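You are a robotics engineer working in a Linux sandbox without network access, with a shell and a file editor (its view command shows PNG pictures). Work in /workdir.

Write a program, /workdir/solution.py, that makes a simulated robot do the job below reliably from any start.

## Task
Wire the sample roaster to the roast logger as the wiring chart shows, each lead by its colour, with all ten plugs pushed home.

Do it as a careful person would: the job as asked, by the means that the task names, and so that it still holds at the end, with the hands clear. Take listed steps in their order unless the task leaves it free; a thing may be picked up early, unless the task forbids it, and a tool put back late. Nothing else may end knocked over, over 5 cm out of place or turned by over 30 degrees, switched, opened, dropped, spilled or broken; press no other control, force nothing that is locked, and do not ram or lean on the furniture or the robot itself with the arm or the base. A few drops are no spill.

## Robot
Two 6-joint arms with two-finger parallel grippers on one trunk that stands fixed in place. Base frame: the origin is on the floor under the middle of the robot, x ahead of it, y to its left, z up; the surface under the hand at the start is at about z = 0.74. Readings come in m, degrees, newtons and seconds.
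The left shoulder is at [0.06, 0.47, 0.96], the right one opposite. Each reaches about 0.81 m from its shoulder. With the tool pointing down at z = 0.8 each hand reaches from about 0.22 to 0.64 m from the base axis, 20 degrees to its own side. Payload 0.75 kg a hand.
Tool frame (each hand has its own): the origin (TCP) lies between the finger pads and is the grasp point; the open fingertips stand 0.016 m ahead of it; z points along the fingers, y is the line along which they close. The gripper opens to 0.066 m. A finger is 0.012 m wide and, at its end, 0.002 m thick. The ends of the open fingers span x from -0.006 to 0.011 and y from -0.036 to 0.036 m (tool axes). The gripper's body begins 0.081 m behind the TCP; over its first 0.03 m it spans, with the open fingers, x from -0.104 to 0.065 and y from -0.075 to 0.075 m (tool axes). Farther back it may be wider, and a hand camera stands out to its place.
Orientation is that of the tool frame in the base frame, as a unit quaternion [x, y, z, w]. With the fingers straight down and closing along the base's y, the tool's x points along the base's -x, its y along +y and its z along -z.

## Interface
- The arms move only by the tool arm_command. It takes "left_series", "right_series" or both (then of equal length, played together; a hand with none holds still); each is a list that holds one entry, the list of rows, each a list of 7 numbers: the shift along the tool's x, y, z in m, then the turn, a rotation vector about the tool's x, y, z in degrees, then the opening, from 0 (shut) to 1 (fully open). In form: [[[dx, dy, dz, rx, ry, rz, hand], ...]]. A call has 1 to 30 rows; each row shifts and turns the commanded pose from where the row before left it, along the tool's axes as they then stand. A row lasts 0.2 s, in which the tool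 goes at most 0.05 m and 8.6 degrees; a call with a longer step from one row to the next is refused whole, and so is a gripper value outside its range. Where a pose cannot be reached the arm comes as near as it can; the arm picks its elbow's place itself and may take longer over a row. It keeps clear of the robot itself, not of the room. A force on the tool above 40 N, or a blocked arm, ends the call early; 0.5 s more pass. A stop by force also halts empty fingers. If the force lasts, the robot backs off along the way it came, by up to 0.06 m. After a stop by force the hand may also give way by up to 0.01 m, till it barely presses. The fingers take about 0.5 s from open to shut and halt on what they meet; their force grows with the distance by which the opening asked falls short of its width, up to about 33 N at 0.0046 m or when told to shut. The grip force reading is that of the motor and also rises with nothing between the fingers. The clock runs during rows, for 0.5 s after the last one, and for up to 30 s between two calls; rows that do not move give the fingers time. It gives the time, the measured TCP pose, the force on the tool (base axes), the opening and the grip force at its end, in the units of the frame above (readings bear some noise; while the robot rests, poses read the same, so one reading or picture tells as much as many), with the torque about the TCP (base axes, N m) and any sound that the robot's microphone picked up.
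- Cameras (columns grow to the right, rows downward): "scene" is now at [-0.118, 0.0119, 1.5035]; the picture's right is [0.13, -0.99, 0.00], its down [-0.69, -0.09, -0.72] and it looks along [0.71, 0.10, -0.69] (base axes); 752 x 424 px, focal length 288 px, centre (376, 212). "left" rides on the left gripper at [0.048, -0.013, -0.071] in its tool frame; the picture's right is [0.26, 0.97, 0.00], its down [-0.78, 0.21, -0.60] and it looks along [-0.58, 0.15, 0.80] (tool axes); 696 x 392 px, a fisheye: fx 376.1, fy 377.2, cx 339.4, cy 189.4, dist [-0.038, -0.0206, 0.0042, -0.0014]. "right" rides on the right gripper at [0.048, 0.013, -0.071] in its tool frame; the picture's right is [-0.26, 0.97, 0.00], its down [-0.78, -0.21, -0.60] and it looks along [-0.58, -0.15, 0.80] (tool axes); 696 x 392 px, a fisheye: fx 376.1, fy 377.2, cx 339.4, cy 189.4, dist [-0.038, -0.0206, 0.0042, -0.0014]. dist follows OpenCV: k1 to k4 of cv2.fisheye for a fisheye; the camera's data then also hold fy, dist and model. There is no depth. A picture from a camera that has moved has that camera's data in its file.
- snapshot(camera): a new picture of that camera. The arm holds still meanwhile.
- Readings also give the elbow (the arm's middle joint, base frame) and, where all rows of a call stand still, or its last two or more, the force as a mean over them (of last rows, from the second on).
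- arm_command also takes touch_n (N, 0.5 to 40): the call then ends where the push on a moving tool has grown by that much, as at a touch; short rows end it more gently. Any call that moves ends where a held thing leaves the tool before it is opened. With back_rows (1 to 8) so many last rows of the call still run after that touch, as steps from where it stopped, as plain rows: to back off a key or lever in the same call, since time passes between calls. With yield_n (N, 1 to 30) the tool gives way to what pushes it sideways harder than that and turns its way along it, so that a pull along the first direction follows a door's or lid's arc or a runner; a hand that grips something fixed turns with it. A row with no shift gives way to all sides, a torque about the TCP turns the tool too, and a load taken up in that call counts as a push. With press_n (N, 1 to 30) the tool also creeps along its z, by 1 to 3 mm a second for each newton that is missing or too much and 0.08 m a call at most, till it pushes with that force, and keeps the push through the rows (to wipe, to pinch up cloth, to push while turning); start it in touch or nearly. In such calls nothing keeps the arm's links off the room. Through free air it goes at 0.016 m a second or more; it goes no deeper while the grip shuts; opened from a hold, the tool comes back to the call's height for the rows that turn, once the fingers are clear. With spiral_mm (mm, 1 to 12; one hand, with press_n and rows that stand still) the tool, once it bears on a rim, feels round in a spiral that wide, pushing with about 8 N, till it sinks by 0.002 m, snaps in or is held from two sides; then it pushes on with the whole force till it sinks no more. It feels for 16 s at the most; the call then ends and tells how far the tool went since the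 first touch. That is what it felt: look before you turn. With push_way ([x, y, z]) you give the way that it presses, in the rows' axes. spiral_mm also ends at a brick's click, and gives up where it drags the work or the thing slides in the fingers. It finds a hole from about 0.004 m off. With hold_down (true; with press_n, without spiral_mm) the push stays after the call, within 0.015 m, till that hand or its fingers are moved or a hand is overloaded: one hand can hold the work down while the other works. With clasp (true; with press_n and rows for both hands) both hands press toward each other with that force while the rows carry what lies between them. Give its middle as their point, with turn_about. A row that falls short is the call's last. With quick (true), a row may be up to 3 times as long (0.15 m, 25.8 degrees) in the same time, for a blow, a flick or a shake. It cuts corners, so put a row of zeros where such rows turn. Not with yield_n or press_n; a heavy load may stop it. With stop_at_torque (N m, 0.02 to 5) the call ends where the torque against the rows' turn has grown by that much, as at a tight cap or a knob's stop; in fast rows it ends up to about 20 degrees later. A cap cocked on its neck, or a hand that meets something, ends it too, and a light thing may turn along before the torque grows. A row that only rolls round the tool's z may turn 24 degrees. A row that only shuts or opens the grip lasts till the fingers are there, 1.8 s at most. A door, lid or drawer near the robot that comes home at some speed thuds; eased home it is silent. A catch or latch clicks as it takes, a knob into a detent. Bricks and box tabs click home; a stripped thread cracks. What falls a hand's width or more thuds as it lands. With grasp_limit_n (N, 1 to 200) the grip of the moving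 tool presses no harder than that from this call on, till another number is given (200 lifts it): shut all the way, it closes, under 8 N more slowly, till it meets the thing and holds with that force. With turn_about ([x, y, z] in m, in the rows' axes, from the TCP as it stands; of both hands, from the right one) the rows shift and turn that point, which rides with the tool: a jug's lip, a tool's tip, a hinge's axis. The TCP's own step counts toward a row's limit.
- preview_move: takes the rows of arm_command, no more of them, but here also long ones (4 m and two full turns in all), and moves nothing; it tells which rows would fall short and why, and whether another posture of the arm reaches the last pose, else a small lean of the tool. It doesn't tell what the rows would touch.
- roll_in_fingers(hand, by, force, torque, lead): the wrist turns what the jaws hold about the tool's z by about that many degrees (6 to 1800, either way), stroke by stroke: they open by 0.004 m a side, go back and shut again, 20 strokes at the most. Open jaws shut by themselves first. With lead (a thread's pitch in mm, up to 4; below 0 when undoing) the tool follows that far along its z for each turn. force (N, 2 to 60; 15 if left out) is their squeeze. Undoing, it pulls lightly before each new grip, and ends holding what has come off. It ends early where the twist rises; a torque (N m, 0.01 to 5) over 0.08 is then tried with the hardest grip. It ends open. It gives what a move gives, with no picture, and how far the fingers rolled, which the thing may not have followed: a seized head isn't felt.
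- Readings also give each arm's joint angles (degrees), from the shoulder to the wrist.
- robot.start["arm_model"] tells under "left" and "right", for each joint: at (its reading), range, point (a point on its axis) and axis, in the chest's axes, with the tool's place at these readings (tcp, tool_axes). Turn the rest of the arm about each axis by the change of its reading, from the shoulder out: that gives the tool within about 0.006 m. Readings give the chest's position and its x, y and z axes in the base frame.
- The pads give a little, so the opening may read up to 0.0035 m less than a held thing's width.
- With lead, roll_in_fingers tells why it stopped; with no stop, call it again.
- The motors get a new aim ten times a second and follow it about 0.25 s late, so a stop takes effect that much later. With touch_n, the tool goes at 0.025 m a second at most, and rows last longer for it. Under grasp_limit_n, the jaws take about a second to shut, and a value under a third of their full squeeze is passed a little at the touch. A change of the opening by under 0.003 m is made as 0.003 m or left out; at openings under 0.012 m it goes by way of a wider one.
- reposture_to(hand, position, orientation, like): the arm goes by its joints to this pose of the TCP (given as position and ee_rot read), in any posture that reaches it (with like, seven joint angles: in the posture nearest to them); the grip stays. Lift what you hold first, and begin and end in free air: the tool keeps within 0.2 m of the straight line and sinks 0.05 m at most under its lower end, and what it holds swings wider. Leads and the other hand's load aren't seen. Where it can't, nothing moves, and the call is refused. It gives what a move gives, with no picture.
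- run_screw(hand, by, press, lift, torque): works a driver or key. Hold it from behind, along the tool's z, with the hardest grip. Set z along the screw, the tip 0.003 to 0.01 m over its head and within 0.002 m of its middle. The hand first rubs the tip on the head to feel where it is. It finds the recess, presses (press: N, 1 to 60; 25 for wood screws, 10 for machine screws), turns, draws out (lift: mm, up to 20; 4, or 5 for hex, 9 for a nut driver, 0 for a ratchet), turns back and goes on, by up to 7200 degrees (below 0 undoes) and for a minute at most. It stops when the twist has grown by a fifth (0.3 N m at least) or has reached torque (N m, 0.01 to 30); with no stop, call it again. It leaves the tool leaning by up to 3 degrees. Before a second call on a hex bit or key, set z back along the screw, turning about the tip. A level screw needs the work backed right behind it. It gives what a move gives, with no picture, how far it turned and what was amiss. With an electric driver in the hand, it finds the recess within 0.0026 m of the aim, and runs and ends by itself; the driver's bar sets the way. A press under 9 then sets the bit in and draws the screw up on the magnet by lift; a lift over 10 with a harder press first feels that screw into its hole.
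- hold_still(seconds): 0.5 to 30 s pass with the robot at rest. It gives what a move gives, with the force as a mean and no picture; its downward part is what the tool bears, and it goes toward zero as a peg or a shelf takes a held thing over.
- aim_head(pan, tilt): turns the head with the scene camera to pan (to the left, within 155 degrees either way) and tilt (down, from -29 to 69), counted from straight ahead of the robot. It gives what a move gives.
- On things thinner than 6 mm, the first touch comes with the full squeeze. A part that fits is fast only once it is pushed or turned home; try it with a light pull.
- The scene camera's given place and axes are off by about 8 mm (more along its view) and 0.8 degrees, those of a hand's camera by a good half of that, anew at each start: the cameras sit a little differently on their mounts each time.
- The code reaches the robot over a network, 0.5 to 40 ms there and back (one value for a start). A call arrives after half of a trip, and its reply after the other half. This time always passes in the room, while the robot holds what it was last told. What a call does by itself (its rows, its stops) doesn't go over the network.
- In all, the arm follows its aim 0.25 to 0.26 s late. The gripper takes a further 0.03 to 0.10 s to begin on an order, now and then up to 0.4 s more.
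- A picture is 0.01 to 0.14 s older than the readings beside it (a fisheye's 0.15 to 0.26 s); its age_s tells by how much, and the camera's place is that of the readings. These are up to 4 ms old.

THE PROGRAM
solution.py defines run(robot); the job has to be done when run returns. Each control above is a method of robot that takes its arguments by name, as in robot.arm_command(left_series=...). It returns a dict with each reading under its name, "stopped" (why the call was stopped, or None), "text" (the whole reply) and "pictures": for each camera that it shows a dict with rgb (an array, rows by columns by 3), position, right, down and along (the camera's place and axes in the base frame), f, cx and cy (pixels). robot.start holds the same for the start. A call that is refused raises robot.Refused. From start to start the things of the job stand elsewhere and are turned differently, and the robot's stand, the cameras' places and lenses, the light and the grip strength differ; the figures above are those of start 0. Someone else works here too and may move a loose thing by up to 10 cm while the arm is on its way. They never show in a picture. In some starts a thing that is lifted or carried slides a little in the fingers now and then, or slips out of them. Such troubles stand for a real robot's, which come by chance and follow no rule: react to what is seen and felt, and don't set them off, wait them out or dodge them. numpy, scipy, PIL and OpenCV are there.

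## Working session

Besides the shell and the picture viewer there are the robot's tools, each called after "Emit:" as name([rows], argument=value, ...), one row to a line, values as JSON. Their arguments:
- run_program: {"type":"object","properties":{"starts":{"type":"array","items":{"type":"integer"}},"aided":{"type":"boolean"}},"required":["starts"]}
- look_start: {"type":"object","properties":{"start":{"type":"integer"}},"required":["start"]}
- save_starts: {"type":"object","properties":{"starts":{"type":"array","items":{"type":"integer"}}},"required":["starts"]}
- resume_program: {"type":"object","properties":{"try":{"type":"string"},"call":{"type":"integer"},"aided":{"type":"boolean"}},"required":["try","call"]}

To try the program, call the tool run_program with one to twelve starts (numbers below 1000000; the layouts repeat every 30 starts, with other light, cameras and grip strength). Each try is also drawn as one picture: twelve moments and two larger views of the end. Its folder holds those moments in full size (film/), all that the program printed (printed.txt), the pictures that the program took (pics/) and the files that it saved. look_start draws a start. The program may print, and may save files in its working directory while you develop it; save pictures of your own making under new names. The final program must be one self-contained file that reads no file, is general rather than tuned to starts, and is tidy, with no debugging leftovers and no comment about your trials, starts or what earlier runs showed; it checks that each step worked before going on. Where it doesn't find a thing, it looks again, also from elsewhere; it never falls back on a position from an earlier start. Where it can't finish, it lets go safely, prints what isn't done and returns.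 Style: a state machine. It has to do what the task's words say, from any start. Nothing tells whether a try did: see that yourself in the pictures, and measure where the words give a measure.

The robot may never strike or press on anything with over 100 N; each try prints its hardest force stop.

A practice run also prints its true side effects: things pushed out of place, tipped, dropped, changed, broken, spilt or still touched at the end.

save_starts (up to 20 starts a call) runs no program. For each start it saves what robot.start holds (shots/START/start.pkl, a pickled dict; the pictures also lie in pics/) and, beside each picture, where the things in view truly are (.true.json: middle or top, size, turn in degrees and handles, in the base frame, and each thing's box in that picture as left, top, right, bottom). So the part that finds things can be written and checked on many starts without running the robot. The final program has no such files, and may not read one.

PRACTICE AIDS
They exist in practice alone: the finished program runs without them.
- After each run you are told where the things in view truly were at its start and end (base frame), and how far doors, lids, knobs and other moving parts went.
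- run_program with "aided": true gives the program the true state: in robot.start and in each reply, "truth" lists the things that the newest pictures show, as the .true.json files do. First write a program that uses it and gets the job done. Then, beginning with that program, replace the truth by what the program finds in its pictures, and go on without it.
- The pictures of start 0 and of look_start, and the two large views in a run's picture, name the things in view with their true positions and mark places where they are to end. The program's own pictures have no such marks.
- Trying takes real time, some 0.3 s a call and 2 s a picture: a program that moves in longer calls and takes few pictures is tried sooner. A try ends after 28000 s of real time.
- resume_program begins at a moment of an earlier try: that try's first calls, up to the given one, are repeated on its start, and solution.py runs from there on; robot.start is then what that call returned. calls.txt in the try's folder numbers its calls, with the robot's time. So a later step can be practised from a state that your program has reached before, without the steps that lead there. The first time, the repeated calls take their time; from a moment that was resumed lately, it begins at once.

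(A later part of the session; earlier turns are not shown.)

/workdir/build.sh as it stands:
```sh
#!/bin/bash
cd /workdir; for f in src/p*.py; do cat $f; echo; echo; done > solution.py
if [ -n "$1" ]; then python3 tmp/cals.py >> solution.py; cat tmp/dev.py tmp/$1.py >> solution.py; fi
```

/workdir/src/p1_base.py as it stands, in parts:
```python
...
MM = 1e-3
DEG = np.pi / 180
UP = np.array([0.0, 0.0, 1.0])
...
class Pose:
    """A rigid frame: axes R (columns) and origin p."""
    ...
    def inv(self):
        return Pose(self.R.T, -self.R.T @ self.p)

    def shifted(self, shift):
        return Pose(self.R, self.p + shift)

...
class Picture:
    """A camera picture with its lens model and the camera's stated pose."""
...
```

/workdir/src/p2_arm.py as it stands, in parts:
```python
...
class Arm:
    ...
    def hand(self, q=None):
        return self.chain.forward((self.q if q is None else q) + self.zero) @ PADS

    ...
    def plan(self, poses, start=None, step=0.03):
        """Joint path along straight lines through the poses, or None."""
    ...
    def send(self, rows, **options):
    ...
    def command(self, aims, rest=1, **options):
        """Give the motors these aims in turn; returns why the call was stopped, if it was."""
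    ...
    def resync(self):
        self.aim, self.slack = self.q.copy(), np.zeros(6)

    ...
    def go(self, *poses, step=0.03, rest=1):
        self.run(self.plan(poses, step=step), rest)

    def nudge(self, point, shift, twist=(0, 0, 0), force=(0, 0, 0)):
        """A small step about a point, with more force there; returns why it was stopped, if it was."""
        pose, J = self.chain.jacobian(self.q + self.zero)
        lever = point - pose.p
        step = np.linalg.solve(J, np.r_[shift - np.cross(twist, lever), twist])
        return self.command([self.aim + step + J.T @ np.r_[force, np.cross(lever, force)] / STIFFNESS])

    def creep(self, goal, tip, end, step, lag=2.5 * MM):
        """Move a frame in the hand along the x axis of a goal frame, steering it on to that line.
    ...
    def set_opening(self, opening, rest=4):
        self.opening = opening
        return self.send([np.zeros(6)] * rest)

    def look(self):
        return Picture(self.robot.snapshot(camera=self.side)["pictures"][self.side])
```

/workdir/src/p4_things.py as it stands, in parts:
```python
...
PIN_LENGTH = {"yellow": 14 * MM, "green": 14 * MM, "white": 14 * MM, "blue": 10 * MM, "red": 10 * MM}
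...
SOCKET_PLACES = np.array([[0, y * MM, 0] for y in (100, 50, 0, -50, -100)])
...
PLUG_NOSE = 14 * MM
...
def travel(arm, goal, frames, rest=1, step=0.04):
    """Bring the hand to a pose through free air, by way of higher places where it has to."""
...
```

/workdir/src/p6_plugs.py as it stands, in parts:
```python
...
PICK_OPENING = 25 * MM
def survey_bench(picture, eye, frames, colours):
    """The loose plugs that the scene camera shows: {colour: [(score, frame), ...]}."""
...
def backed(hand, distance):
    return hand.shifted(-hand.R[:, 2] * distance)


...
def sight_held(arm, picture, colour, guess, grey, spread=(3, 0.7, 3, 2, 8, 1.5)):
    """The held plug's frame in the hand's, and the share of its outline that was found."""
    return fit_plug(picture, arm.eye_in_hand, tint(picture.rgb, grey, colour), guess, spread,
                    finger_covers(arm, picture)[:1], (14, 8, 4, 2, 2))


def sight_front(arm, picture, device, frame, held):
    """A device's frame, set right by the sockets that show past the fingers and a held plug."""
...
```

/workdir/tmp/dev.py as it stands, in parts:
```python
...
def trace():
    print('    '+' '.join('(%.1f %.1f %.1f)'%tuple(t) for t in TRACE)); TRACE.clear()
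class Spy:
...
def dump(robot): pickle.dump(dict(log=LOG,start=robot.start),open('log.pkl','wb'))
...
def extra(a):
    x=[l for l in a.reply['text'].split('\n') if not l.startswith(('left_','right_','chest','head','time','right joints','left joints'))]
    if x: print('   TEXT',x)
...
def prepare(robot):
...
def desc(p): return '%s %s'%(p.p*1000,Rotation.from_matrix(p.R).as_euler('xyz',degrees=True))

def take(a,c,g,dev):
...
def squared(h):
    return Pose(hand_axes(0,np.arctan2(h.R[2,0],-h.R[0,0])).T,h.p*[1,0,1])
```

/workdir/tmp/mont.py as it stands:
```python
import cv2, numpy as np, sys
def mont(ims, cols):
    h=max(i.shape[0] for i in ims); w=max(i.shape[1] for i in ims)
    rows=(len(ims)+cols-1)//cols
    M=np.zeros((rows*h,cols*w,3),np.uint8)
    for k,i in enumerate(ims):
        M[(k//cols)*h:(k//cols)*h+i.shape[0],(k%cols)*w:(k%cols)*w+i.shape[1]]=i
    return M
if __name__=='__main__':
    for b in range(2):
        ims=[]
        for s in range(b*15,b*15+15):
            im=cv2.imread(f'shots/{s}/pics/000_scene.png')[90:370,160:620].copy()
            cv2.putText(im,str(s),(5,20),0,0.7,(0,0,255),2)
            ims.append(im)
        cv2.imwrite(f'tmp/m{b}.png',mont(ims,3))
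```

```bash
cd /workdir && cat src/p3_sight.py src/p4_things.py
```

```text
# ---------------------------------------------------------------- colours and outlines

# Colours as multiples of the bench's grey, and the hues (degrees) that count as them.
SHADES = {"yellow": (2.3, 2.0, 0.7), "green": (0.77, 1.55, 1.03), "red": (2.0, 0.78, 0.72),
          "blue": (0.75, 1.2, 2.0), "white": (2.2, 2.2, 2.2), "roaster": (0.32, 0.63, 0.57)}
HUES = {"red": (-35, 24), "yellow": (28, 95), "green": (100, 178), "blue": (188, 265), "roaster": (140, 200)}


def chroma(rgb):
    return rgb @ np.array([1, np.exp(2j * np.pi / 3), np.exp(-2j * np.pi / 3)], np.complex64)


def tint(rgb, grey, colour):
    """How strongly pixels show a colour: about 1 at full, 0 on the bench."""
    ceiling = 250 / grey.max()
    balanced, shade = np.minimum(rgb / grey, ceiling), np.minimum(SHADES[colour], ceiling)
    seen = chroma(balanced)
    if colour == "white":
        shown = (balanced.min(-1) - 1 - np.maximum(np.abs(seen) - 0.35, 0)) / (shade[0] - 1)
    else:
        low, high = np.radians(HUES[colour])
        inside = (high - low) / 2 - np.abs(wrap(np.angle(seen) - (low + high) / 2))
        shown = np.abs(seen) / abs(chroma(shade)) * np.clip(inside / (12 * DEG), 0, 1)
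    return shown.astype(np.float32)


def rounded_box(half, radius):
    quarter = np.linspace(0, np.pi / 2, 4)
    corner = np.array([[np.sin(a), np.cos(a) * np.cos(b), np.cos(a) * np.sin(b)] for a in quarter for b in quarter])
    corner = np.array(half) - radius + radius * corner
    return np.concatenate([corner * signs for signs in itertools.product((-1, 1), repeat=3)])


def rod(*rings):
    """A round body along x, given by (x, radius) pairs."""
    angles = np.arange(36) * np.pi / 18
    return np.array([[x, radius * np.cos(a), radius * np.sin(a)] for x, radius in rings for a in angles])


def hull(pixels):
    return cv2.convexHull(pixels.astype(np.float32))


def depth_inside(polygon, pixels):
    return np.array([cv2.pointPolygonTest(polygon, (float(u), float(v)), True) for u, v in pixels])


def outline(picture, eye, body, spacing=2.5):
    """Points of a convex body on its outline in the picture, with the outward normals there."""
    pixels = picture.project(eye, body)
    order = cv2.convexHull(pixels.astype(np.float32), returnPoints=False)[:, 0]
    order = np.r_[order, order[0]]
    sides = np.diff(pixels[order], axis=0)
    run = np.r_[0, np.cumsum(np.linalg.norm(sides, axis=1))]
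    at = np.arange(0, run[-1], max(spacing, run[-1] / 200))
    points = np.stack([np.interp(at, run, column) for column in body[order].T], 1)
    normals = unit(sides[np.searchsorted(run, at, "right") - 1] @ [[0, -1], [1, 0]])
    outward = np.sum(normals * (picture.project(eye, points) - pixels.mean(0)), 1)
    return points, normals * np.sign(outward)[:, None]


def falling_edges(field, pixels, normals, reach):
    """Along each normal: the offset and the size of the field's steepest fall."""
    steps = np.arange(-reach - 2, reach + 2.1, 0.5)
    values = sample(field, pixels[:, None] + steps[:, None] * normals[:, None], np.nan)
    fall = np.nan_to_num(values[:, :-4] - values[:, 4:], nan=-1.0)
    fall = ndimage.gaussian_filter1d(fall, 1.0, axis=1)
    best = np.clip((fall * (1 - 0.3 * (steps[2:-2] / reach) ** 2)).argmax(1), 1, fall.shape[1] - 2)
    before, peak, after = (fall[np.arange(len(best)), best + k] for k in (-1, 0, 1))
    fine = np.clip(0.5 * (before - after) / np.minimum(before - 2 * peak + after, -1e-6), -1, 1)
    return steps[best + 2] + 0.5 * fine, peak


def fit_outline(picture, field, bodies, eye_of, spread, reaches, covers=(), least=0.08):
    """Fit the view of convex bodies to a field that is high inside them.

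    eye_of(x) is the camera's pose in the bodies' frame, spread the prior spread of x, covers the
    outlines of whatever hides them. Returns x and the share of the outline that was found.
    """
    x, share = np.zeros(len(spread)), 0.0
    for reach in reaches:
        eye, parts = eye_of(x), []
        hulls = [hull(picture.project(eye, body)) for body in bodies]
        for k, body in enumerate(bodies):
            points, normals = outline(picture, eye, body)
            pixels = picture.project(eye, points)
            free = picture.holds(pixels, 4)
            for polygon in [*covers, *hulls[:k], *hulls[k + 1:]]:
                free &= depth_inside(polygon, pixels + normals) < -1.5
            parts.append((points[free], pixels[free], normals[free]))
        points, pixels, normals = map(np.concatenate, zip(*parts))
        if len(points) < 12:
            return x, 0.0
        offsets, falls = falling_edges(field, pixels, normals, reach)
        weights = np.clip(falls / least - 0.5, 0, 1)
        found = pixels + offsets[:, None] * normals
        scale = max(reach / 4, 0.6)

        def misses(x):
            return np.sum((picture.project(eye_of(x), points) - found) * normals, 1)

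        for _ in range(4):
            miss = misses(x)
            J = np.stack([(misses(x + 1e-5 * step) - miss) / 1e-5 for step in np.eye(len(x))], 1)
            w = weights / (1 + (miss / scale) ** 2) / (3 * scale) ** 2
            x = x - np.linalg.solve(J.T @ (J * w[:, None]) + np.diag(spread ** -2.0), J.T @ (w * miss) + x / spread ** 2)
        share = np.mean((weights > 0.5) & (np.abs(misses(x)) < 1.2))
    return x, share
# ---------------------------------------------------------------- the things of the job

SOCKETS = {"roaster": ("BEAN", "AIR", "INLET", "FAN", "DRUM"), "logger": ("T1", "T2", "T3", "M1", "M2")}
COLOURS = ("yellow", "green", "white", "blue", "red")
PIN_LENGTH = {"yellow": 14 * MM, "green": 14 * MM, "white": 14 * MM, "blue": 10 * MM, "red": 10 * MM}

# A device's frame is at its middle socket with x into the face; a plug's is in its body with x along the pin.
SOCKET_Z = TABLE_Z + 42.5 * MM
SOCKET_PLACES = np.array([[0, y * MM, 0] for y in (100, 50, 0, -50, -100)])
DISC_RADIUS = 9 * MM
FACE_HALF_WIDTH = 132.5 * MM
PLUG_Z = TABLE_Z + 7 * MM
PLUG_NOSE = 14 * MM
PLUG = [rounded_box([PLUG_NOSE, 7 * MM, 7 * MM], 2.9 * MM), rod((-PLUG_NOSE, 4.05 * MM), (-24.5 * MM, 2.7 * MM))]
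CORD_STUB = rod((-24 * MM, 2.1 * MM), (-42 * MM, 2.1 * MM))
FINGER_END = np.array([[5.6, 0, 16.3], [-5.6, 0, 16.3], [12.5, 4, -40], [-12.5, 1, -40], [16.5, 25, -40],
                       [-16.5, 25, -40]]) * MM
AHEAD_OF_PLUG = 38 * MM * np.array([[np.cos(a), np.sin(a), 0] for a in np.arange(-45, 46, 3) * DEG])


def grid(xs, ys, zs):
    return np.squeeze(np.stack(np.meshgrid(xs, ys, zs, indexing="ij"), -1))


def bench_grey(picture, eye, points):
    pixels = picture.project(eye, points).reshape(1, -1, 2)
    return np.median(sample(picture.rgb, pixels)[picture.holds(pixels)], axis=0) + 1


def finger_covers(arm, picture):
    """The outlines of the fingers in their own camera's picture, the one on the camera's side first."""
    corners = FINGER_END + [0, arm.width / 2 + 0.3 * MM, 0]
    edges = np.concatenate([np.linspace(a, b, 8) for a, b in itertools.combinations(corners, 2)])
    return [hull(picture.project(arm.eye_in_hand, edges * [1, side, 1])) for side in (-arm.sign, arm.sign)]


def open_bench(picture, eye, points, frames, covers=()):
    """Which points on the bench a camera sees past the devices and the covers."""
    mask = np.ones(picture.rgb.shape[:2], np.uint8)
    for cover in covers:
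        cv2.fillConvexPoly(mask, np.round(cover).astype(np.int32), 0)
    free = sample(mask, picture.project(eye, points)) > 0
    for height in np.arange(0, 0.09, 0.02):
        above = points + (eye.p - points) * height / (eye.p[2] - points[..., 2:])
        for frame in frames.values():
            local = frame.inv()(above)
            free &= (local[..., 0] < 0) | (np.abs(local[..., 1]) > FACE_HALF_WIDTH + 4 * MM)
    return free


def peaks(score, apart, least):
    """Indices of the local maxima above least, the highest first."""
    tops = np.argwhere((score == cv2.dilate(score, np.ones((apart, apart), np.uint8))) & (score > least))
    kept = []
    for top in sorted(map(tuple, tops), key=lambda top: -score[top]):
        if all(np.hypot(*np.subtract(top, other)) > apart / 2 for other in kept):
            kept.append(top)
    return kept


def face_tint(rgb, grey, device):
    """1 where pixels have the colour of a device's front."""
    shown = tint(rgb, grey, "white") if device == "logger" else tint(rgb, grey, device) * (rgb[..., 0] < 0.8 * grey[0])
    return np.clip(2.5 * shown, 0, 1).astype(np.float32)


def find_devices(picture):
    """Rough frames of the roaster and the logger, which stand side by side, from their fronts' feet; or None."""
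    cell = 3 * MM
    points = grid(np.arange(0.3, 0.85, cell), np.arange(-0.7, 0.7, cell), TABLE_Z)
    top = sample(picture.rgb, picture.project(picture.pose, points))
    grey = bench_grey(picture, picture.pose, grid(np.arange(0.25, 0.5, 0.01), np.arange(-0.3, 0.3, 0.01), TABLE_Z))
    deep, wide, _ = np.moveaxis(grid(np.arange(-20, 21) * cell, np.abs(np.arange(-52, 53)) * cell, 0), -1, 0)
    inside = (wide < FACE_HALF_WIDTH) & (deep >= 0) & (deep < 50 * MM)
    before = (wide < FACE_HALF_WIDTH) & (deep < 0) & (deep > -40 * MM)
    beside = (wide > FACE_HALF_WIDTH) & (deep >= 0) & (deep < 25 * MM)
    kernel = inside / inside.sum() - 1.5 * before / before.sum() - 0.5 * beside / beside.sum()
    places, allowed = {}, True
    for name in SOCKETS:
        score = cv2.filter2D(face_tint(top, grey, name), -1, kernel) * allowed
        if score.max() < 0.1:
            return None
        places[name] = np.r_[points.reshape(-1, 3)[score.argmax(), :2], SOCKET_Z]
        off = np.abs(points - places[name])
        allowed = (off[..., 0] < 0.06) & (off[..., 1] > 2 * FACE_HALF_WIDTH) & (off[..., 1] < 0.5)
    along = places["roaster"] - places["logger"]
    return {name: level(place, -np.arctan(along[0] / along[1])) for name, place in places.items()}


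def spot_plugs(picture, eye, shown, points, free):
    """Plugs lying on the free part of a grid of points: (score, frame), the likeliest first."""
    cell = points[1, 0, 0] - points[0, 0, 0]
    top = np.clip(1.5 * sample(shown, picture.project(eye, points)), 0, 1)
    size = int(round(6 * MM / cell)) * 2 + 1
    reach, shift = int(45 * MM / cell), int(6 * MM / cell)
    padded, found = np.pad(top, reach + shift, "edge"), []
    blobs = (cv2.blur(top, (size, size)) - cv2.blur(top, (4 * size, 4 * size))) * free
    for row, column in peaks(blobs, int(30 * MM / cell) | 1, 0.25)[:8]:
        window = padded[row:row + 2 * (reach + shift) + 1, column:column + 2 * (reach + shift) + 1]
        middle, best = points[row, column], (0, None)
        for yaw in np.arange(0, 360, 5) * DEG:
            frame, masks = level([*middle[:2], PLUG_Z], yaw), []
            for body in (*PLUG, CORD_STUB):
                rays = frame(body) - eye.p
                flat = eye.p + rays * (middle[2] - eye.p[2]) / rays[:, 2:] - middle
                corners = np.round(hull(flat[:, 1::-1] / cell + reach) * 16).astype(np.int32)
                masks.append(cv2.fillConvexPoly(np.zeros((2 * reach + 1,) * 2, np.uint8), corners, 1, shift=4) > 0)
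            body, tail = masks[0], (masks[1] | masks[2]) & ~masks[0]
            rim = (cv2.dilate(body.astype(np.uint8), np.ones((size, size))) > 0) & ~body & ~tail
            kernel = 0.75 * body / body.sum() + 0.25 * tail / max(tail.sum(), 1) - rim / rim.sum()
            score = cv2.matchTemplate(window, kernel.astype(np.float32), cv2.TM_CCORR)
            if score.max() > best[0]:
                offset = (np.array(np.unravel_index(score.argmax(), score.shape)) - shift) * cell
                best = (float(score.max()), frame.shifted([*offset, 0]))
        if best[1] is not None:
            ahead = (best[1](AHEAD_OF_PLUG) - points[0, 0])[None, :, 1::-1] / cell
            found.append((best[0] - 0.3 * float(sample(cv2.blur(top, (3, 3)), ahead).max()), best[1]))
    return sorted(found, key=lambda item: -item[0])


def fit_plug(picture, eye, shown, guess, spread, covers, reaches):
    """A plug's frame near a guess, and the share of its outline that was found."""
    def moved(x):
        return guess @ Pose(turn(x[3:]), x[:3])

    cord = hull(picture.project(eye, guess(rod((-23 * MM, 3.5 * MM), (-40 * MM, 5 * MM)))))
    x, share = fit_outline(picture, shown, PLUG, lambda x: moved(x).inv() @ eye,
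                           np.array(spread) * [MM, MM, MM, DEG, DEG, DEG], reaches, [*covers, cord])
    return moved(x), share


def disc_field(picture, device):
    """High on a socket's disc, low on the front round it."""
    red = np.log(cv2.GaussianBlur(picture.rgb[..., 0], (0, 0), 0.6) + 12)
    return red if device == "roaster" else -red


def spot_discs(picture, eye, device):
    """Socket discs in the plane of a device's front; eye is in the device's frame."""
    points = grid(0, np.arange(-0.2, 0.2, MM), np.arange(-0.1, 0.1, MM))
    front = sample(disc_field(picture, device), picture.project(eye, points))
    score = np.zeros_like(front)
    for radius in DISC_RADIUS / MM * np.array([0.78, 0.88, 1, 1.13, 1.28]):
        steps = np.arange(-int(1.45 * radius), int(1.45 * radius) + 1)
        distance = np.hypot(steps[:, None], steps)
        ring = ((distance < steps[-1] + 0.3) & (distance > 0.45 * radius)).astype(np.float32)
        disc = np.clip(radius - distance + 0.5, 0, 1)
        disc = (disc - np.average(disc, weights=ring)) * ring
        spread = cv2.filter2D(front ** 2, -1, ring) - cv2.filter2D(front, -1, ring) ** 2 / ring.sum()
        match = cv2.filter2D(front, -1, disc / np.linalg.norm(disc))
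        score = np.maximum(score, match / np.sqrt(np.maximum(spread, 0) + ring.sum() * 0.03 ** 2))
    return [points[top] for top in peaks(score.astype(np.float32), 21, 0.7)]


def fit_disc(picture, eye, device, place, covers=(), reaches=(4, 3, 2), spread=3 * MM):
    """The pixel of a disc's middle near a place, and the share of its rim that was found."""
    ray = unit(place - eye.p)
    across = np.linalg.svd(ray[None])[2]

    def eye_of(x):
        return eye.shifted(-place - x @ across)

    x, share = fit_outline(picture, disc_field(picture, device), [rod((0, DISC_RADIUS))], eye_of,
                           np.array([0.2 * np.linalg.norm(place - eye.p), spread, spread]), reaches, covers)
    return picture.project(eye_of(x), np.zeros(3)), share


def whole_row(discs):
    """Five of the discs that stand evenly in a row, from left to right, or None."""
    for first, last in itertools.permutations(discs, 2):
        if 0.15 < first[1] - last[1] < 0.28 and abs(first[2] - last[2]) < 0.06:
            gaps = np.linalg.norm(np.linspace(first, last, 5)[:, None] - np.array(discs), axis=-1)
            if gaps.min(1).max() < 9 * MM:
                return [discs[k] for k in gaps.argmin(1)]
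    return None


def sight_sockets(picture, eye, device, doubt):
    """{index: pixel} of the sockets in view. With no bound for the eye's error, all five must show."""
    discs = spot_discs(picture, eye, device)
    if doubt is None:
        pairs = enumerate(whole_row(discs) or [])
    else:
        pairs = [(k, disc) for k, place in enumerate(SOCKET_PLACES) for disc in discs
                 if np.linalg.norm(disc - place) < doubt]
    fits = {k: fit_disc(picture, eye, device, disc) for k, disc in pairs}
    return {k: pixel for k, (pixel, share) in fits.items() if share > 0.7}


# ---------------------------------------------------------------- keeping clear

def mirrored(*points):
    return np.array([[x, y * a, z] for x, y, z in points for a in (-1, 1)]) * MM


HAND_BODY = np.concatenate([
    mirrored(*[(x, y, z) for x in (-20, 20) for y in (15, 35, 55, 76) for z in (-81, -105)]),
    mirrored((64, 28, -72), (64, 0, -72), (45, 28, -70), (64, 28, -100)),
    mirrored(*[(x, y, z) for x, z in ((-75, -110), (-108, -104), (-108, -135), (-70, -150)) for y in (8, 25)]),
    mirrored(*[(x, 35, z) for x in (-35, 35) for z in (-130, -170, -215)])])
FINGER_BULK = mirrored((-6, 2, 16), (6, 2, 16), (-9, 10, -5), (10, 11, -5), (-14, 20, -28), (15, 20, -28),
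                       (-19, 27, -50), (19, 27, -50), (-20, 27, -70), (20, 27, -70))
BLOCKS = {"platform": [((-300, -620, 0), (182, 620, 834))],
          "roaster": [((0, -134, -42), (220, 134, 44)), ((28, -75, 44), (220, 95, 300)),
                      ((110, -134, 44), (220, 0, 300))],
          "logger": [((0, -134, -42), (115, 134, 44)), ((115, -165, -42), (220, 165, 330))]}


def clearance(hand, opening, frames):
    """The least distance from the hand to the devices and the robot's platform."""
    fingers = FINGER_BULK + np.sign(FINGER_BULK) * [0, opening / 2, 0]
    points = hand(np.concatenate([HAND_BODY, fingers]))
    least = points[:len(HAND_BODY), 2].min() - TABLE_Z
    for name, frame in {"platform": Pose(), **frames}.items():
        local = frame.inv()(points)
        for low, high in np.array(BLOCKS[name]) * MM:
            outside = np.maximum(low - local, local - high)
            gaps = np.linalg.norm(np.maximum(outside, 0), axis=1) + np.minimum(outside.max(1), 0)
            least = min(least, gaps.min())
    return least


def travel(arm, goal, frames, rest=1, step=0.04):
    """Bring the hand to a pose through free air, by way of higher places where it has to."""
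    here = arm.hand()
    keep = min(20 * MM, clearance(here, arm.opening, frames) - 3 * MM, clearance(goal, arm.opening, frames) - 3 * MM)
    floor = min(here.p[2], goal.p[2], TABLE_Z + 0.1) - 8 * MM
    for rise in (0, 0.03, 0.06, 0.12):
        lifted = [Pose(pose.R, [pose.p[0] + (0.36 - pose.p[0]) * 3 * rise, pose.p[1], pose.p[2] + rise])
                  for pose in (here, goal)]
        for poses in ([goal],) if rise == 0 else ([lifted[1], goal], [lifted[0], goal], [*lifted, goal]):
            path = arm.sweep(poses, step)
            if path and all(hand.p[2] > floor and clearance(hand, arm.opening, frames) > keep
                            for hand in map(arm.hand, path)):
                return arm.run(path, rest)
    raise Trouble(f"the {arm.side} arm has no clear way")
```

```bash
cd /workdir && cat src/p5_calib.py src/p6_plugs.py
```

```text
# ---------------------------------------------------------------- an arm's own errors

class Calibration:
    """Fits an arm's joint zeros, its camera's mount and its device's place to sightings of the sockets."""

    SPREAD = np.r_[np.array([0.5, 0.5, 0.5, 3, 3, 3]) * DEG, [0.5 * DEG] * 3, [5 * MM] * 3,
                   30 * MM, 30 * MM, 0.3 * MM, 2 * DEG]

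    def __init__(self, arm, rough_device):
        self.arm, self.rough_device, self.device = arm, rough_device, rough_device
        self.x, self.covariance, self.views = np.zeros(len(self.SPREAD)), None, []

    def _unpack(self, x):
        x, mount = x * self.SPREAD, self.arm.stated_mount
        return (x[:6], Pose(turn(x[6:9]) @ mount.R, mount.p + x[9:12]),
                level(self.rough_device.p + x[12:15], self.rough_device.yaw + x[15]))

    def _eye(self, x, q):
        zero, mount, device = self._unpack(x)
        return device.inv() @ self.arm.chain.forward(q + zero) @ mount

    def misses(self, x):
        return np.concatenate([picture.project(self._eye(x, q), SOCKET_PLACES[list(seen)]) - list(seen.values())
                               for picture, q, seen in self.views])

    def add(self, picture, seen):
        def residuals(x):
            misses = self.misses(x).ravel() / 0.8
            return np.r_[misses / (1 + (misses / 2) ** 2) ** 0.35, x]

        self.views.append((picture, self.arm.q, seen))
        rough = least_squares(lambda x: np.r_[self.misses(x).ravel() / 2, x], self.x, method="lm")
        fine = least_squares(residuals, rough.x, method="lm")
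        self.x, self.covariance = fine.x, np.linalg.inv(fine.jac.T @ fine.jac)
        self.arm.zero, self.arm.mount, self.device = self._unpack(self.x)

    def doubt(self, q):
        """How far the sockets may show from where they are expected in a posture."""
        places = np.array([self._eye(self.x + step, q).inv().p for step in [0, *1e-3 * np.eye(len(self.x))]])
        J = (places[1:] - places[0]).T / 1e-3
        return np.sqrt(np.trace(J @ self.covariance @ J.T))


def viewpoint(arm, point, axes, distance, below=22 * DEG):
    """The hand's pose from which a point shows a little below the fingertips."""
    return Pose(axes, point - axes @ (arm.eye_in_hand.p * [1, 0, 1] + distance * np.array([-np.sin(below), 0, np.cos(below)])))


def calibrate(arm, name, frames):
    """Look at a device's sockets from many sides; updates the arm and the device's frame."""
    fit = Calibration(arm, frames[name])

    def views(points, headings, tilts, leans, distance, below, room):
        for point, *angles in itertools.product(points, headings, tilts, leans):
            hand = fit.device @ viewpoint(arm, point, hand_axes(*np.radians(angles)), distance, below)
            q = arm.solve(hand) if clearance(hand, arm.opening, frames) > room else None
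            if arm.leeway(q) > 5 * DEG and abs(q[3]) < 90 * DEG:
                yield hand, q

    def look_from(hand):
        try:
            travel(arm, hand, frames, rest=2)
        except Trouble:
            return
        picture = arm.look()
        seen = sight_sockets(picture, fit.device.inv() @ arm.eye(), name, 0.02 if fit.views else None)
        if len(seen) >= (3 if fit.views else 5):
            fit.add(picture, seen)
            frames[name] = fit.device

    aims = np.array([[0, 0, 0], [0, 0, -35], [0, 40, 0], [0, -40, 0], [0, 0, 35], [0, 0, -70]]) * MM
    for tilt in (33, 22):
        for hand, _ in views(aims, [0], [tilt], [0], 0.37, 25 * DEG, 0.06):
            if not fit.views:
                look_from(hand)
    if not fit.views:
        raise Trouble(f"the sockets of the {name} were not found")
    tried = []
    while len(fit.views) < 7 and len(tried) < 10:
        distance = 0.16 if len(fit.views) in (4, 6) else 0.25
        choice = [(fit.doubt(q), hand, q) for hand, q in views(SOCKET_PLACES[[2]], (-35, -15, 0, 15, 35), (15, 30, 42),
                                                               (-20, 0, 20), distance, 22 * DEG, 0.025)
                  if all(np.abs(q - other).max() > 10 * DEG for other in tried)]
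        if not choice:
            break
        _, hand, q = max(choice, key=lambda view: view[0] if view[0] < 9 * MM else -view[0])
        tried.append(q)
        look_from(hand)
    return fit


def correct_scene_eye(picture, rough_frames, frames):
    """The scene camera's pose that puts the devices where the hands have found them."""
    feet = np.array([[0, y, TABLE_Z - SOCKET_Z] for y in (-0.05, 0.05)])
    pixels = picture.project(picture.pose, np.concatenate([rough_frames[name](feet) for name in frames]))
    points = np.concatenate([frame(feet) for frame in frames.values()])

    def eye_of(x):
        return Pose(turn(x[:3] * 1.5 * DEG) @ picture.pose.R, picture.pose.p + x[3:] * 8 * MM)

    return eye_of(least_squares(lambda x: np.r_[(picture.project(eye_of(x), points) - pixels).ravel() / 2, x],
                                np.zeros(6)).x)
# ---------------------------------------------------------------- finding and taking plugs

PICK_OPENING = 25 * MM


def survey_bench(picture, eye, frames, colours):
    """The loose plugs that the scene camera shows: {colour: [(score, frame), ...]}."""
    middle = np.mean([frame.p for frame in frames.values()], 0)
    points = grid(np.arange(0.19, middle[0] + 0.08, 2 * MM), middle[1] + np.arange(-0.56, 0.56, 2 * MM), PLUG_Z + 3 * MM)
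    free = open_bench(picture, eye, points, frames)
    inner = (np.abs(points[..., 1] - middle[1]) < 0.3) & (points[..., 0] > 0.25)
    grey = bench_grey(picture, eye, points[free & inner][::9])
    plain = np.abs(np.log((sample(picture.rgb, picture.project(eye, points)) + 1) / grey)).max(-1) < 0.3
    free &= cv2.blur(plain.astype(np.float32), (35, 35)) > 0.2
    return {colour: [item for item in spot_plugs(picture, eye, tint(picture.rgb, grey, colour), points, free)
                     if item[0] > 0.2] for colour in colours}


def sight_plug(arm, picture, colour, guess, frames, radius):
    """The frame of a plug on the bench within a radius of a guess, from a hand camera; or None."""
    eye, covers, steps = arm.eye(), finger_covers(arm, picture), np.arange(-0.1, 0.1, 1.5 * MM)
    points = grid(guess.p[0] + steps, guess.p[1] + steps, PLUG_Z + 3 * MM)
    free = open_bench(picture, eye, points, frames, covers)
    if free.sum() < 500:
        return None
    shown = tint(picture.rgb, bench_grey(picture, eye, points[free][::5]), colour)
    spots = [guess] if radius < 10 * MM else [frame for _, frame in spot_plugs(picture, eye, shown, points, free)[:3]]
    best = (0.6, None)
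    for spot in spots:
        plug, share = fit_plug(picture, eye, shown, spot, (6, 6, 1.2, 5, 4, 12), covers, (10, 6, 3, 2, 2))
        if share > best[0] and np.linalg.norm(plug.p - guess.p) < radius:
            best = (share, plug)
    print('   sight', colour, round(best[0], 2), best[1] and (best[1].p * 1000, turn_vector(level([0, 0, 0], best[1].yaw).R.T @ best[1].R) / DEG, round(best[1].yaw / DEG, 1)))
    return best[1]


def grip_pose(plug, tilt, lean):
    """The hand on a lying plug with its fingertips just clear of the bench."""
    axes = hand_axes(plug.yaw, tilt, lean)
    tips = np.array([[x, y, 16 * MM] for x in (-5.2 * MM, 5.2 * MM) for y in (-10 * MM, 10 * MM)]) @ axes.T
    across = turn(UP * plug.yaw) @ turn([lean, 0, 0])
    hand = Pose(axes, plug.p + across @ [3 * MM, 0, -3 * MM] - axes[:, 2] * 16 * MM)
    return hand.shifted(across[:, 2] * max(0, TABLE_Z + 0.7 * MM - hand.p[2] - tips[:, 2].min()) / across[2, 2])


def backed(hand, distance):
    return hand.shifted(-hand.R[:, 2] * distance)


def choose_grip(arm, plug, frames):
    """(cost, tilt, lean) of the best way for an arm to take a lying plug, or None."""
    options = sorted((abs(tilt - 32) + 0.8 * abs(lean), tilt * DEG, lean * DEG)
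                     for tilt in (38, 32, 26, 20, 10, 0, -12) for lean in range(-30, 31, 6))
    for cost, tilt, lean in options:
        hand = grip_pose(plug, tilt, lean)
        if all(clearance(pose, PICK_OPENING, frames) > 6 * MM for pose in (hand, backed(hand, 0.04))):
            q = arm.solve(hand)
            if arm.leeway(q) > 3 * DEG and arm.plan([backed(hand, 0.04)], q):
                return cost, tilt, lean
    return None


def sight_held(arm, picture, colour, guess, grey, spread=(3, 0.7, 3, 2, 8, 1.5)):
    """The held plug's frame in the hand's, and the share of its outline that was found."""
    return fit_plug(picture, arm.eye_in_hand, tint(picture.rgb, grey, colour), guess, spread,
                    finger_covers(arm, picture)[:1], (14, 8, 4, 2, 2))


def sight_front(arm, picture, device, frame, held):
    """A device's frame, set right by the sockets that show past the fingers and a held plug."""
    eye, covers = frame.inv() @ arm.eye(), finger_covers(arm, picture)
    if held is not None:
        body = np.concatenate([PLUG[0] * 1.05, rod((28 * MM, 2.5 * MM))])
        covers.append(hull(picture.project(arm.eye_in_hand, held(body))))
    discs = [rod((0, DISC_RADIUS)) + place for place in SOCKET_PLACES]
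    x, share = fit_outline(picture, disc_field(picture, device), discs, lambda x: eye.shifted(-x),
                           np.full(3, 2 * MM), (12, 6, 3, 2), covers)
    return frame @ Pose(p=x), share
```

```bash
cd /workdir && cat tmp/dev.py tmp/lib.py tmp/e10.py tmp/view.py
```

```text
import pickle
LOG=[]; TRACE=[]
def trace():
    print('    '+' '.join('(%.1f %.1f %.1f)'%tuple(t) for t in TRACE)); TRACE.clear()
class Spy:
    def __init__(s, robot):
        s.r=robot; s.start=robot.start; s.Refused=robot.Refused; s.last=robot.start; s.n=0; s.truth=robot.start.get('truth')
    def __getattr__(s, name):
        f=getattr(s.r,name)
        def g(**k):
            r=f(**k); s.n+=1
            if r.get('truth'): s.truth=r['truth']
            if 'time' in r: s.last=r
            if name=='snapshot':
                LOG.append(dict(n=s.n,cam=k['camera'],pic=r['pictures'][k['camera']],truth=r.get('truth'),read={a:b for a,b in s.last.items() if a not in('pictures','truth')}))
            return r
        return g
def dump(robot): pickle.dump(dict(log=LOG,start=robot.start),open('log.pkl','wb'))
np.set_printoptions(suppress=True, linewidth=170, precision=2)
def cal0(a):
    if a.side=='right':
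        a.zero=np.array([0.399,0.457,0.152,-3.493,0.819,2.091])*DEG; r=[-0.05,-0.608,0.39]; t=[6.245,-1.237,-1.288]; f=[53.3,10.2,-73.4]
    else:
        a.zero=np.array([0.491,-0.091,0.171,-2.667,1.825,-2.364])*DEG; r=[-0.29,0.175,0.416]; t=[-6.979,1.079,6.596]; f=[38.5,-14,-67]
    a.mount=Pose(turn(np.array(r)*DEG),np.array(t)*MM)@a.stated_mount
    a.eye_in_hand=Pose(a.mount.R,np.array(f)*MM)
def plugs(robot,c,near):
    T=[t for t in robot.truth if t['name']==c+' plug']
    return min(T,key=lambda t:np.linalg.norm(np.array(t['centre'])-near)) if T else None
def extra(a):
    x=[l for l in a.reply['text'].split('\n') if not l.startswith(('left_','right_','chest','head','time','right joints','left joints'))]
    if x: print('   TEXT',x)
def cal_key(robot):
    j=robot.start['pictures']['scene']; return '%.3f %.3f %.3f'%tuple(j['position'])+' %.1f'%j['f']
def prepare(robot):
    A={'roaster':Arm(robot,'left'),'logger':Arm(robot,'right')}
    for a in A.values(): a.park=Pose(hand_axes(0,0),[0.27,a.sign*0.47,1.03]); a.go(a.park)
    robot.aim_head(pan=3,tilt=50)
    if cal_key(robot) in CALS:
        Z,F,E=CALS[cal_key(robot)]; P=lambda v:Pose(np.array(v[0]),v[1])
        for k,a in A.items(): a.zero=np.array(Z[k][0]); a.mount=P(Z[k][1:])
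        dev={k:P(v) for k,v in F.items()}; eye=P(E)
    else:
        sp=Picture(robot.snapshot(camera='scene')['pictures']['scene']); rough=find_devices(sp); dev=dict(rough)
        for name,a in A.items():
            C=calibrate(a,name,dev)
            print(name,[len(v[2]) for v in C.views],'rms %.2f'%C.misses(C.x).std(),C.device.p*1000,'%.1f'%(C.device.yaw/DEG),robot.n)
            travel(a,a.park,dev)
        eye=correct_scene_eye(sp,rough,dev)
    pickle.dump(({k:(a.zero,a.mount.R,a.mount.p) for k,a in A.items()},{k:(v.R,v.p) for k,v in dev.items()},(eye.R,eye.p)),open('cal.pkl','wb'))
    return A,dev,eye
def desc(p): return '%s %s'%(p.p*1000,Rotation.from_matrix(p.R).as_euler('xyz',degrees=True))

def take(a,c,g,dev):
    ch=choose_grip(a,g,dev); a.opening=PICK_OPENING
    travel(a,viewpoint(a,g.p,hand_axes(g.yaw,*ch[1:]),0.2,19*DEG),dev,rest=2)
    p=sight_plug(a,a.look(),c,g,dev,0.1); ch=choose_grip(a,p,dev)
    travel(a,backed(grip_pose(p,*ch[1:]),0.03),dev,rest=2)
    p=sight_plug(a,a.look(),c,p,dev,0.008); G=grip_pose(p,*ch[1:])
    a.go(backed(G,0.018),step=0.004); T=Pose(turn([0,-np.pi/2,0])); a.creep(G@T,T,0,2*MM); trace()
    a.set_opening(0,5); held=a.hand().inv()@level(p.p,p.yaw); held=squared(held); print('   width',a.width,'held',desc(held))
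    a.go(a.hand().shifted(UP*0.05),step=0.012,rest=2); pic=a.look()
    grey=bench_grey(pic,Pose(),pic.rays(grid(np.arange(100,600,10),np.arange(10,70,10),0)[...,:2]))
    held,share=sight_held(a,pic,c,held,grey); print('   seen ',desc(held),share)
    return held,grey

def squared(h):
    return Pose(hand_axes(0,np.arctan2(h.R[2,0],-h.R[0,0])).T,h.p*[1,0,1])
import sys,pickle,glob,os
sys.path.insert(0,'/workdir/tmp')
for _f in sorted(glob.glob('/workdir/src/p*.py')): exec(open(_f).read())
from mont import mont
from plot import plot
np.set_printoptions(suppress=True, linewidth=170, precision=2)
def load(run): return pickle.load(open(f'/workdir/runs/{run}/log.pkl','rb'))
def bgr(x): return np.ascontiguousarray(np.clip(x,0,255).astype(np.uint8)[...,::-1]) if x.ndim==3 else cv2.cvtColor(np.clip(x,0,255).astype(np.uint8),cv2.COLOR_GRAY2BGR)
def save(im,n='a'): cv2.imwrite(f'/workdir/tmp/{n}.png',im)
S14=[1,3,5,8,10,13,16,19,22,24,27,29]
CALS={}; exec(open('/workdir/tmp/dev.py').read())
class Fake:
    def __init__(s,D): s.start=D['start']
def draw(im,p,eye,bodies,sc,col=(0,0,255),sp=4):
    for b in bodies:
        P,N=outline(p,eye,b,sp)
        for u in p.project(eye,P):
            cv2.circle(im,tuple(np.round(((u+.5)*sc-.5)*16).astype(int).tolist()),12,col,-1,cv2.LINE_AA,4)
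def big(p,sc,gamma=1): return cv2.resize(bgr(255*(p.rgb/255)**gamma),None,fx=sc,fy=sc,interpolation=cv2.INTER_CUBIC)
def around(im,u,sc,w,h,flip=True):
    c=cv2.getRectSubPix(im,(int(w*sc),int(h*sc)),(float(int(u[0]*sc)),float(int(u[1]*sc))))
    return np.ascontiguousarray(c[::-1,::-1]) if flip else c
import json
def pic(path):
    d=json.load(open(path.replace('.png','.json'))); d['rgb']=cv2.imread(path)[...,::-1]; return Picture(d)
def arms(run):
    D=load(run); A,F,E=pickle.load(open(f'/workdir/runs/{run}/cal.pkl','rb')); out={}
    for name,side in (('roaster','left'),('logger','right')):
        a=Arm(Fake(D),side); a.zero=A[name][0]; a.mount=Pose(*A[name][1:]); out[side]=a
    def at(i):
        l=D['log'][i]; a=out.get(l['cam'])
        if a: a.read(l['read'])
        return a,Picture(l['pic'])
    return D,at,{k:Pose(*v) for k,v in F.items()},Pose(*E)
def run(robot):
    robot=Spy(robot)
    A,dev,eye=prepare(robot)
    c='yellow'; name='logger'; a=A[name]
    S=survey_bench(Picture(robot.snapshot(camera='scene')['pictures']['scene']),eye,dev,[c])
    g=min([f for _,f in S[c][:2]],key=lambda f:f.p[1])
    held,grey=take(a,c,g,dev)
    F=dev[name]; place=SOCKET_PLACES[1]; tip=held@Pose(p=[PLUG_NOSE+PIN_LENGTH[c],0,0])
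    sock=lambda y=0,z=0: F@Pose(np.eye(3),place+[0,y,z])
    at=lambda d: sock()@Pose(p=[-d,0,0])@tip.inv()
    a.run(a.plan([at(0.06).shifted(UP*0.01)])); a.go(at(0.035),step=0.008)
    for d in (0.02,0.013):
        a.creep(sock(),tip,-d,2*MM); trace(); a.send([np.zeros(6)]); pic=a.look()
        held,share=sight_held(a,pic,c,squared(held),grey); tip=held@Pose(p=[PLUG_NOSE+PIN_LENGTH[c],0,0]); print('   seen ',desc(held),share)
        F,share=sight_front(a,pic,name,F,held); print('   front',F.p*1000,share,(a.q/DEG).round())
    for y,z in ((0,0),(0,-1),(0,1),(1,0),(-1,0),(0,-2),(0,2),(2,0),(-2,0),(0,0)):
        g=sock(y*MM,z*MM)
        off,free=a.creep(g,tip,6*MM,1.5*MM); trace()
        print('peck',y,z,free,(sock().inv()@a.hand()@tip).p*1000,a.force,robot.n); extra(a)
        if (y,z)==(0,0): a.look(); print([(t['centre'],t['tilt']) for t in robot.truth if 'yellow p' in t['name']])
        a.go(a.hand().shifted([-0.016,0,0]),step=0.004); a.go(g@Pose(p=[-0.011,0,0])@tip.inv(),step=0.002)
    pic=a.look(); held,share=sight_held(a,pic,c,squared(held),grey); print('   seen ',desc(held),share)
    dump(robot)
import sys,pickle,cv2,numpy as np
sys.path.insert(0,'/workdir/tmp')
from mont import mont
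L=pickle.load(open(sys.argv[1]+'/log.pkl','rb'))['log']
idx=[int(i) for i in sys.argv[2].split(',')]
crop=[int(v) for v in sys.argv[3].split(',')] if len(sys.argv)>3 else None
sc=float(sys.argv[4]) if len(sys.argv)>4 else 1
cols=int(sys.argv[5]) if len(sys.argv)>5 else 2
ims=[]
for i in idx:
    im=L[i]['pic']['rgb'][...,::-1]
    if L[i]['cam']!='scene': im=im[::-1,::-1]
    if crop: im=im[crop[1]:crop[3],crop[0]:crop[2]]
    im=cv2.resize(np.ascontiguousarray(im),None,fx=sc,fy=sc,interpolation=cv2.INTER_CUBIC)
    cv2.putText(im,str(i),(5,20),0,0.7,(0,0,255),2); ims.append(im)
cv2.imwrite('/workdir/tmp/a.png',mont(ims,cols))
```

```bash
cd /workdir && cat runs/021_start27/printed.txt; ls runs/021_start27; ls runs; ls; ls shots | head -50; cat tmp/cals.py
```

```text
   sight yellow 1.0 (array([ 418.  , -350.25,  746.88]), array([ 0.47,  1.11, -0.  ]), np.float64(-80.6))
   sight yellow 1.0 (array([ 417.53, -351.15,  745.92]), array([-0.86,  3.05,  0.02]), np.float64(-81.6))
    (-15.1 -0.4 -1.0) (-13.0 -0.1 -0.3) (-11.5 -0.0 0.0) (-7.9 0.2 0.1) (-6.7 0.2 0.2) (-5.2 -0.4 -0.3) (-2.8 0.2 -0.1) (-0.8 0.2 -0.1)
   width 0.0129 held [ 1.31  0.   12.55] [180.   -32.31 180.  ]
   seen  [ 0.38 -1.16 14.08] [ 179.07  -33.3  -179.14] 1.0
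    (-32.7 0.0 -2.4) (-30.7 0.6 -1.0) (-28.2 -0.5 -0.3) (-26.5 1.5 1.1) (-24.5 -0.5 0.1) (-22.9 0.2 0.3) (-20.8 1.0 0.7)
   seen  [ 0.29 -1.2  14.24] [ 179.27  -33.04 -179.57] 1.0
   front [ 550.31 -135.21  782.17] 0.7321428571428571 [ 50.  45.  78. -34.  42.  76.]
    (-18.7 0.4 -0.3) (-16.6 0.5 0.2) (-14.3 0.4 -0.1) (-11.6 -0.7 0.2)
   seen  [ 0.27 -1.19 14.24] [ 179.36  -32.64 -179.68] 1.0
   front [ 550.23 -135.45  782.46] 0.782608695652174 [ 49.  45.  77. -33.  42.  75.]
    (-11.7 0.3 -0.2) (-9.3 0.1 -0.5) (-8.2 0.4 -0.4) (-6.2 -0.3 0.2) (-5.7 0.8 -0.3) (-3.7 0.0 -0.2) (-2.0 0.7 0.9) (-0.6 -0.3 -0.2) (-0.2 -0.1 -0.1) (1.4 0.5 -0.6) (2.0 0.7 -0.1) (2.6 0.6 -0.2) (3.1 0.5 -0.2) (3.5 0.7 -0.2)
peck 0 0 False [ 3.53  0.71 -0.24] [-13.2 -12.6   4.6] 51
[([0.294, 0.29, 0.747], 90), ([0.514, -0.065, 0.784], 91)]
    (-10.2 0.6 0.0) (-11.2 1.7 0.0)
peck 0 -1 False [-11.16   1.66  -0.95] [-1.3 -2.3 -5.2] 56
    (-11.2 1.4 -0.0) (-9.2 0.9 0.5) (-7.2 -0.5 0.1) (-6.3 -0.2 -0.3) (-4.4 -0.2 0.5) (-3.4 -0.0 0.5) (-2.0 -0.1 0.4) (-0.1 -0.5 0.1) (1.1 0.9 -0.6) (1.7 0.4 -0.8) (2.3 0.4 -1.3) (3.0 0.5 -1.3) (3.1 0.4 -1.3)
peck 0 1 False [ 3.13  0.41 -0.31] [-12.3 -11.8   3.1] 71
    (-10.5 -0.5 0.4) (-10.3 -0.6 0.9) (-8.8 1.6 3.8) (-7.5 1.4 4.2) (-4.9 2.8 8.0) (-2.6 2.2 6.7) (-1.2 1.3 3.6) (0.5 -0.2 1.4) (1.7 -0.6 -0.5) (1.6 -0.4 -0.5) (2.1 -0.4 -0.5) (3.5 -0.4 -0.7) (4.1 -0.3 -0.5) (4.5 -0.2 -0.6)
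peck 1 0 False [ 4.51  0.75 -0.62] [-16.8 -15.7   6.1] 87
    (-10.7 2.8 0.6) (-9.8 0.8 0.3) (-8.9 -0.4 0.8) (-8.7 -0.4 1.2)
peck -1 0 False [-8.66 -1.36  1.22] [-1.2 -2.1 -3.8] 93
    (-9.9 -1.1 1.4) (-8.7 -0.2 -0.1) (-6.8 0.5 0.9) (-5.6 -0.0 0.1) (-4.5 0.5 0.2) (-2.3 -0.4 0.1) (-1.6 0.4 0.1) (-0.2 -0.4 -0.5) (-0.2 0.3 0.1) (0.2 0.9 -0.1) (0.2 1.0 -0.1)
peck 0 -2 False [ 0.21  1.05 -2.15] [-16.5 -14.6   6.2] 106
    (-10.6 -0.2 -2.9) (-10.3 0.0 -1.4) (-9.0 0.7 1.2) (-7.3 -0.3 1.9) (-6.0 -0.1 3.3) (-3.7 1.4 5.7) (-2.1 2.5 7.9) (-0.0 1.1 4.8) (-0.2 0.9 2.4) (-0.1 2.2 0.4)
peck 0 2 False [-0.13  2.21  2.42] [-9.1 -8.5  3.9] 118
    (-9.9 -1.3 1.4) (-8.3 -1.3 1.1) (-6.8 -1.0 -0.2) (-5.6 -0.7 0.1) (-4.1 1.9 0.0) (-2.9 0.2 -0.5) (-1.4 0.8 0.0) (-0.4 0.2 -0.4) (0.2 -0.0 -0.3) (0.6 -0.4 -0.8) (0.6 -0.4 -0.9)
peck 2 0 False [ 0.63  1.59 -0.87] [-14.  -12.3   4.2] 131
    (-9.2 6.2 1.9) (-7.9 4.0 0.1) (-7.0 0.3 -1.2) (-5.8 -0.3 -0.9) (-5.6 -0.3 -0.9) (-3.8 0.1 0.7) (-1.8 -0.8 0.5) (-0.1 1.0 0.6) (0.2 0.9 -0.1) (0.3 0.9 -0.3) (1.0 1.9 0.2)
peck -2 0 False [ 1.01 -0.13  0.24] [-6.4 -5.4  2.1] 144
    (-8.8 -1.3 0.8) (-7.6 0.5 0.5) (-7.3 1.0 0.5) (-6.5 -0.3 -0.7) (-5.3 1.7 0.2) (-4.0 1.4 0.2) (-2.4 -0.3 -0.1) (-0.1 -0.2 -0.0) (0.2 -0.6 -0.5) (1.5 0.3 -0.2) (1.8 0.4 -0.3) (2.0 0.5 -0.4)
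peck 0 0 False [ 2.05  0.5  -0.37] [-12.6 -11.1   3.8] 158
[([0.294, 0.29, 0.747], 90), ([0.513, -0.065, 0.784], 91)]
   seen  [ 0.32 -1.14 14.08] [179.69 -32.53 179.91] 1.0
cal.pkl
calls.txt
film
film.png
log.pkl
pics
printed.txt
solution.py
002_start1
004_start0
005_start0
006_start0
007_start0
008_start0
009_start0
010_start0
011_start0
012_start0
013_start0
014_start1
014_start10
014_start13
014_start16
014_start19
014_start22
014_start24
014_start27
014_start29
014_start3
014_start5
014_start8
015_start0
015_start27
015_start8
016_start0
016_start13
016_start27
016_start8
017_start0
017_start13
017_start5
018_start0
018_start27
018_start8
019_start27
020_start27
021_start27
build.sh
pics
runs
shots
solution.py
src
start0
tmp
0
1
10
11
12
13
14
15
16
17
18
19
2
20
21
22
23
24
25
26
27
28
29
3
30
31
32
33
34
35
36
37
38
39
4
5
6
7
8
9
import glob,pickle,json,os,numpy as np
C={}
def plain(x):
    if isinstance(x,dict): return {k:plain(v) for k,v in x.items()}
    if isinstance(x,(tuple,list)): return [plain(v) for v in x]
    return np.round(x,7).tolist()
for f in sorted(glob.glob('/workdir/runs/*/cal.pkl')):
    j=json.load(open(os.path.dirname(f)+'/pics/000_scene.json'))
    C['%.3f %.3f %.3f'%tuple(j['position'])+' %.1f'%j['f']]=plain(pickle.load(open(f,'rb')))
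print('CALS=',C)
```

View /workdir/start0/pics/000_scene.png

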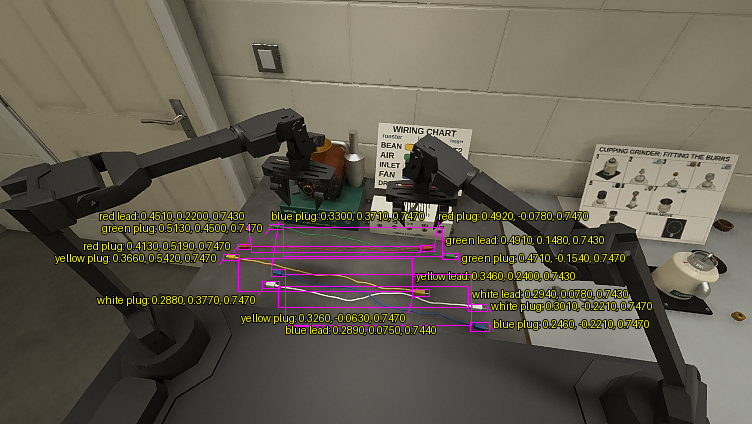

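```bash
cd /workdir && cat > tmp/e12.py <<'EOF'
def run(robot):
    robot=Spy(robot)
    A,dev,eye=prepare(robot)
    for c,k in (('yellow',1),('blue',4)):
        name='logger'; a=A[name]
        S=survey_bench(Picture(robot.snapshot(camera='scene')['pictures']['scene']),eye,dev,[c])
        g=min([f for _,f in S[c][:2]],key=lambda f:f.p[1])
        held,grey=take(a,c,g,dev)
        F=dev[name]; place=SOCKET_PLACES[k]; tip=held@Pose(p=[PLUG_NOSE+PIN_LENGTH[c],0,0])
        sock=lambda y=0,z=0: F@Pose(np.eye(3),place+[0,y,z])
        at=lambda d: sock()@Pose(p=[-d,0,0])@tip.inv()
        a.run(a.plan([at(0.06).shifted(UP*0.01)])); a.go(at(0.035),step=0.008)
        for d in (0.02,0.013):
            a.creep(sock(),tip,-d,2*MM); trace(); a.send([np.zeros(6)]); pic=a.look()
            held,share=sight_held(a,pic,c,squared(held),grey); tip=held@Pose(p=[PLUG_NOSE+PIN_LENGTH[c],0,0]); print('   seen ',desc(held),share)
            F,share=sight_front(a,pic,name,F,held); print('   front',F.p*1000,share,(a.q/DEG).round())
        off,free=a.creep(sock(),tip,6*MM,1.5*MM); trace()
        print('peck',free,off.p*1000,a.force,robot.n); extra(a)
        if off.p[0]>1.5*MM:
            for i in range(14):
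                before=off
                st=a.nudge(sock()(off.p),F.R@[0.5*MM,0,0],force=F.R@[2.5,0,0])
                off=sock().inv()@a.hand()@tip
                print('push',i,desc(off),a.force,st); extra(a)
                if st: break
            a.send([np.zeros(6)]); pic=a.look(); print([(t['centre'],t['tilt']) for t in robot.truth if c+' p' in t['name']])
            held,share=sight_held(a,pic,c,squared(held),grey); print('   seen ',desc(held),share, desc(sock().inv()@a.hand()@held))
        a.resync(); a.command([a.q],rest=2); print('relaxed',desc(sock().inv()@a.hand()@tip),a.force)
        a.set_opening(PICK_OPENING); extra(a); print('open',desc(sock().inv()@a.hand()@tip),a.force)
        a.go(backed(a.hand(),0.04),step=0.005,rest=2); a.look(); print([(t['centre'],t['tilt']) for t in robot.truth if c+' p' in t['name']])
        travel(a,a.park,dev)
    robot.snapshot(camera='scene')
    dump(robot)
EOF
./build.sh e12
```

```text
(no output)
```

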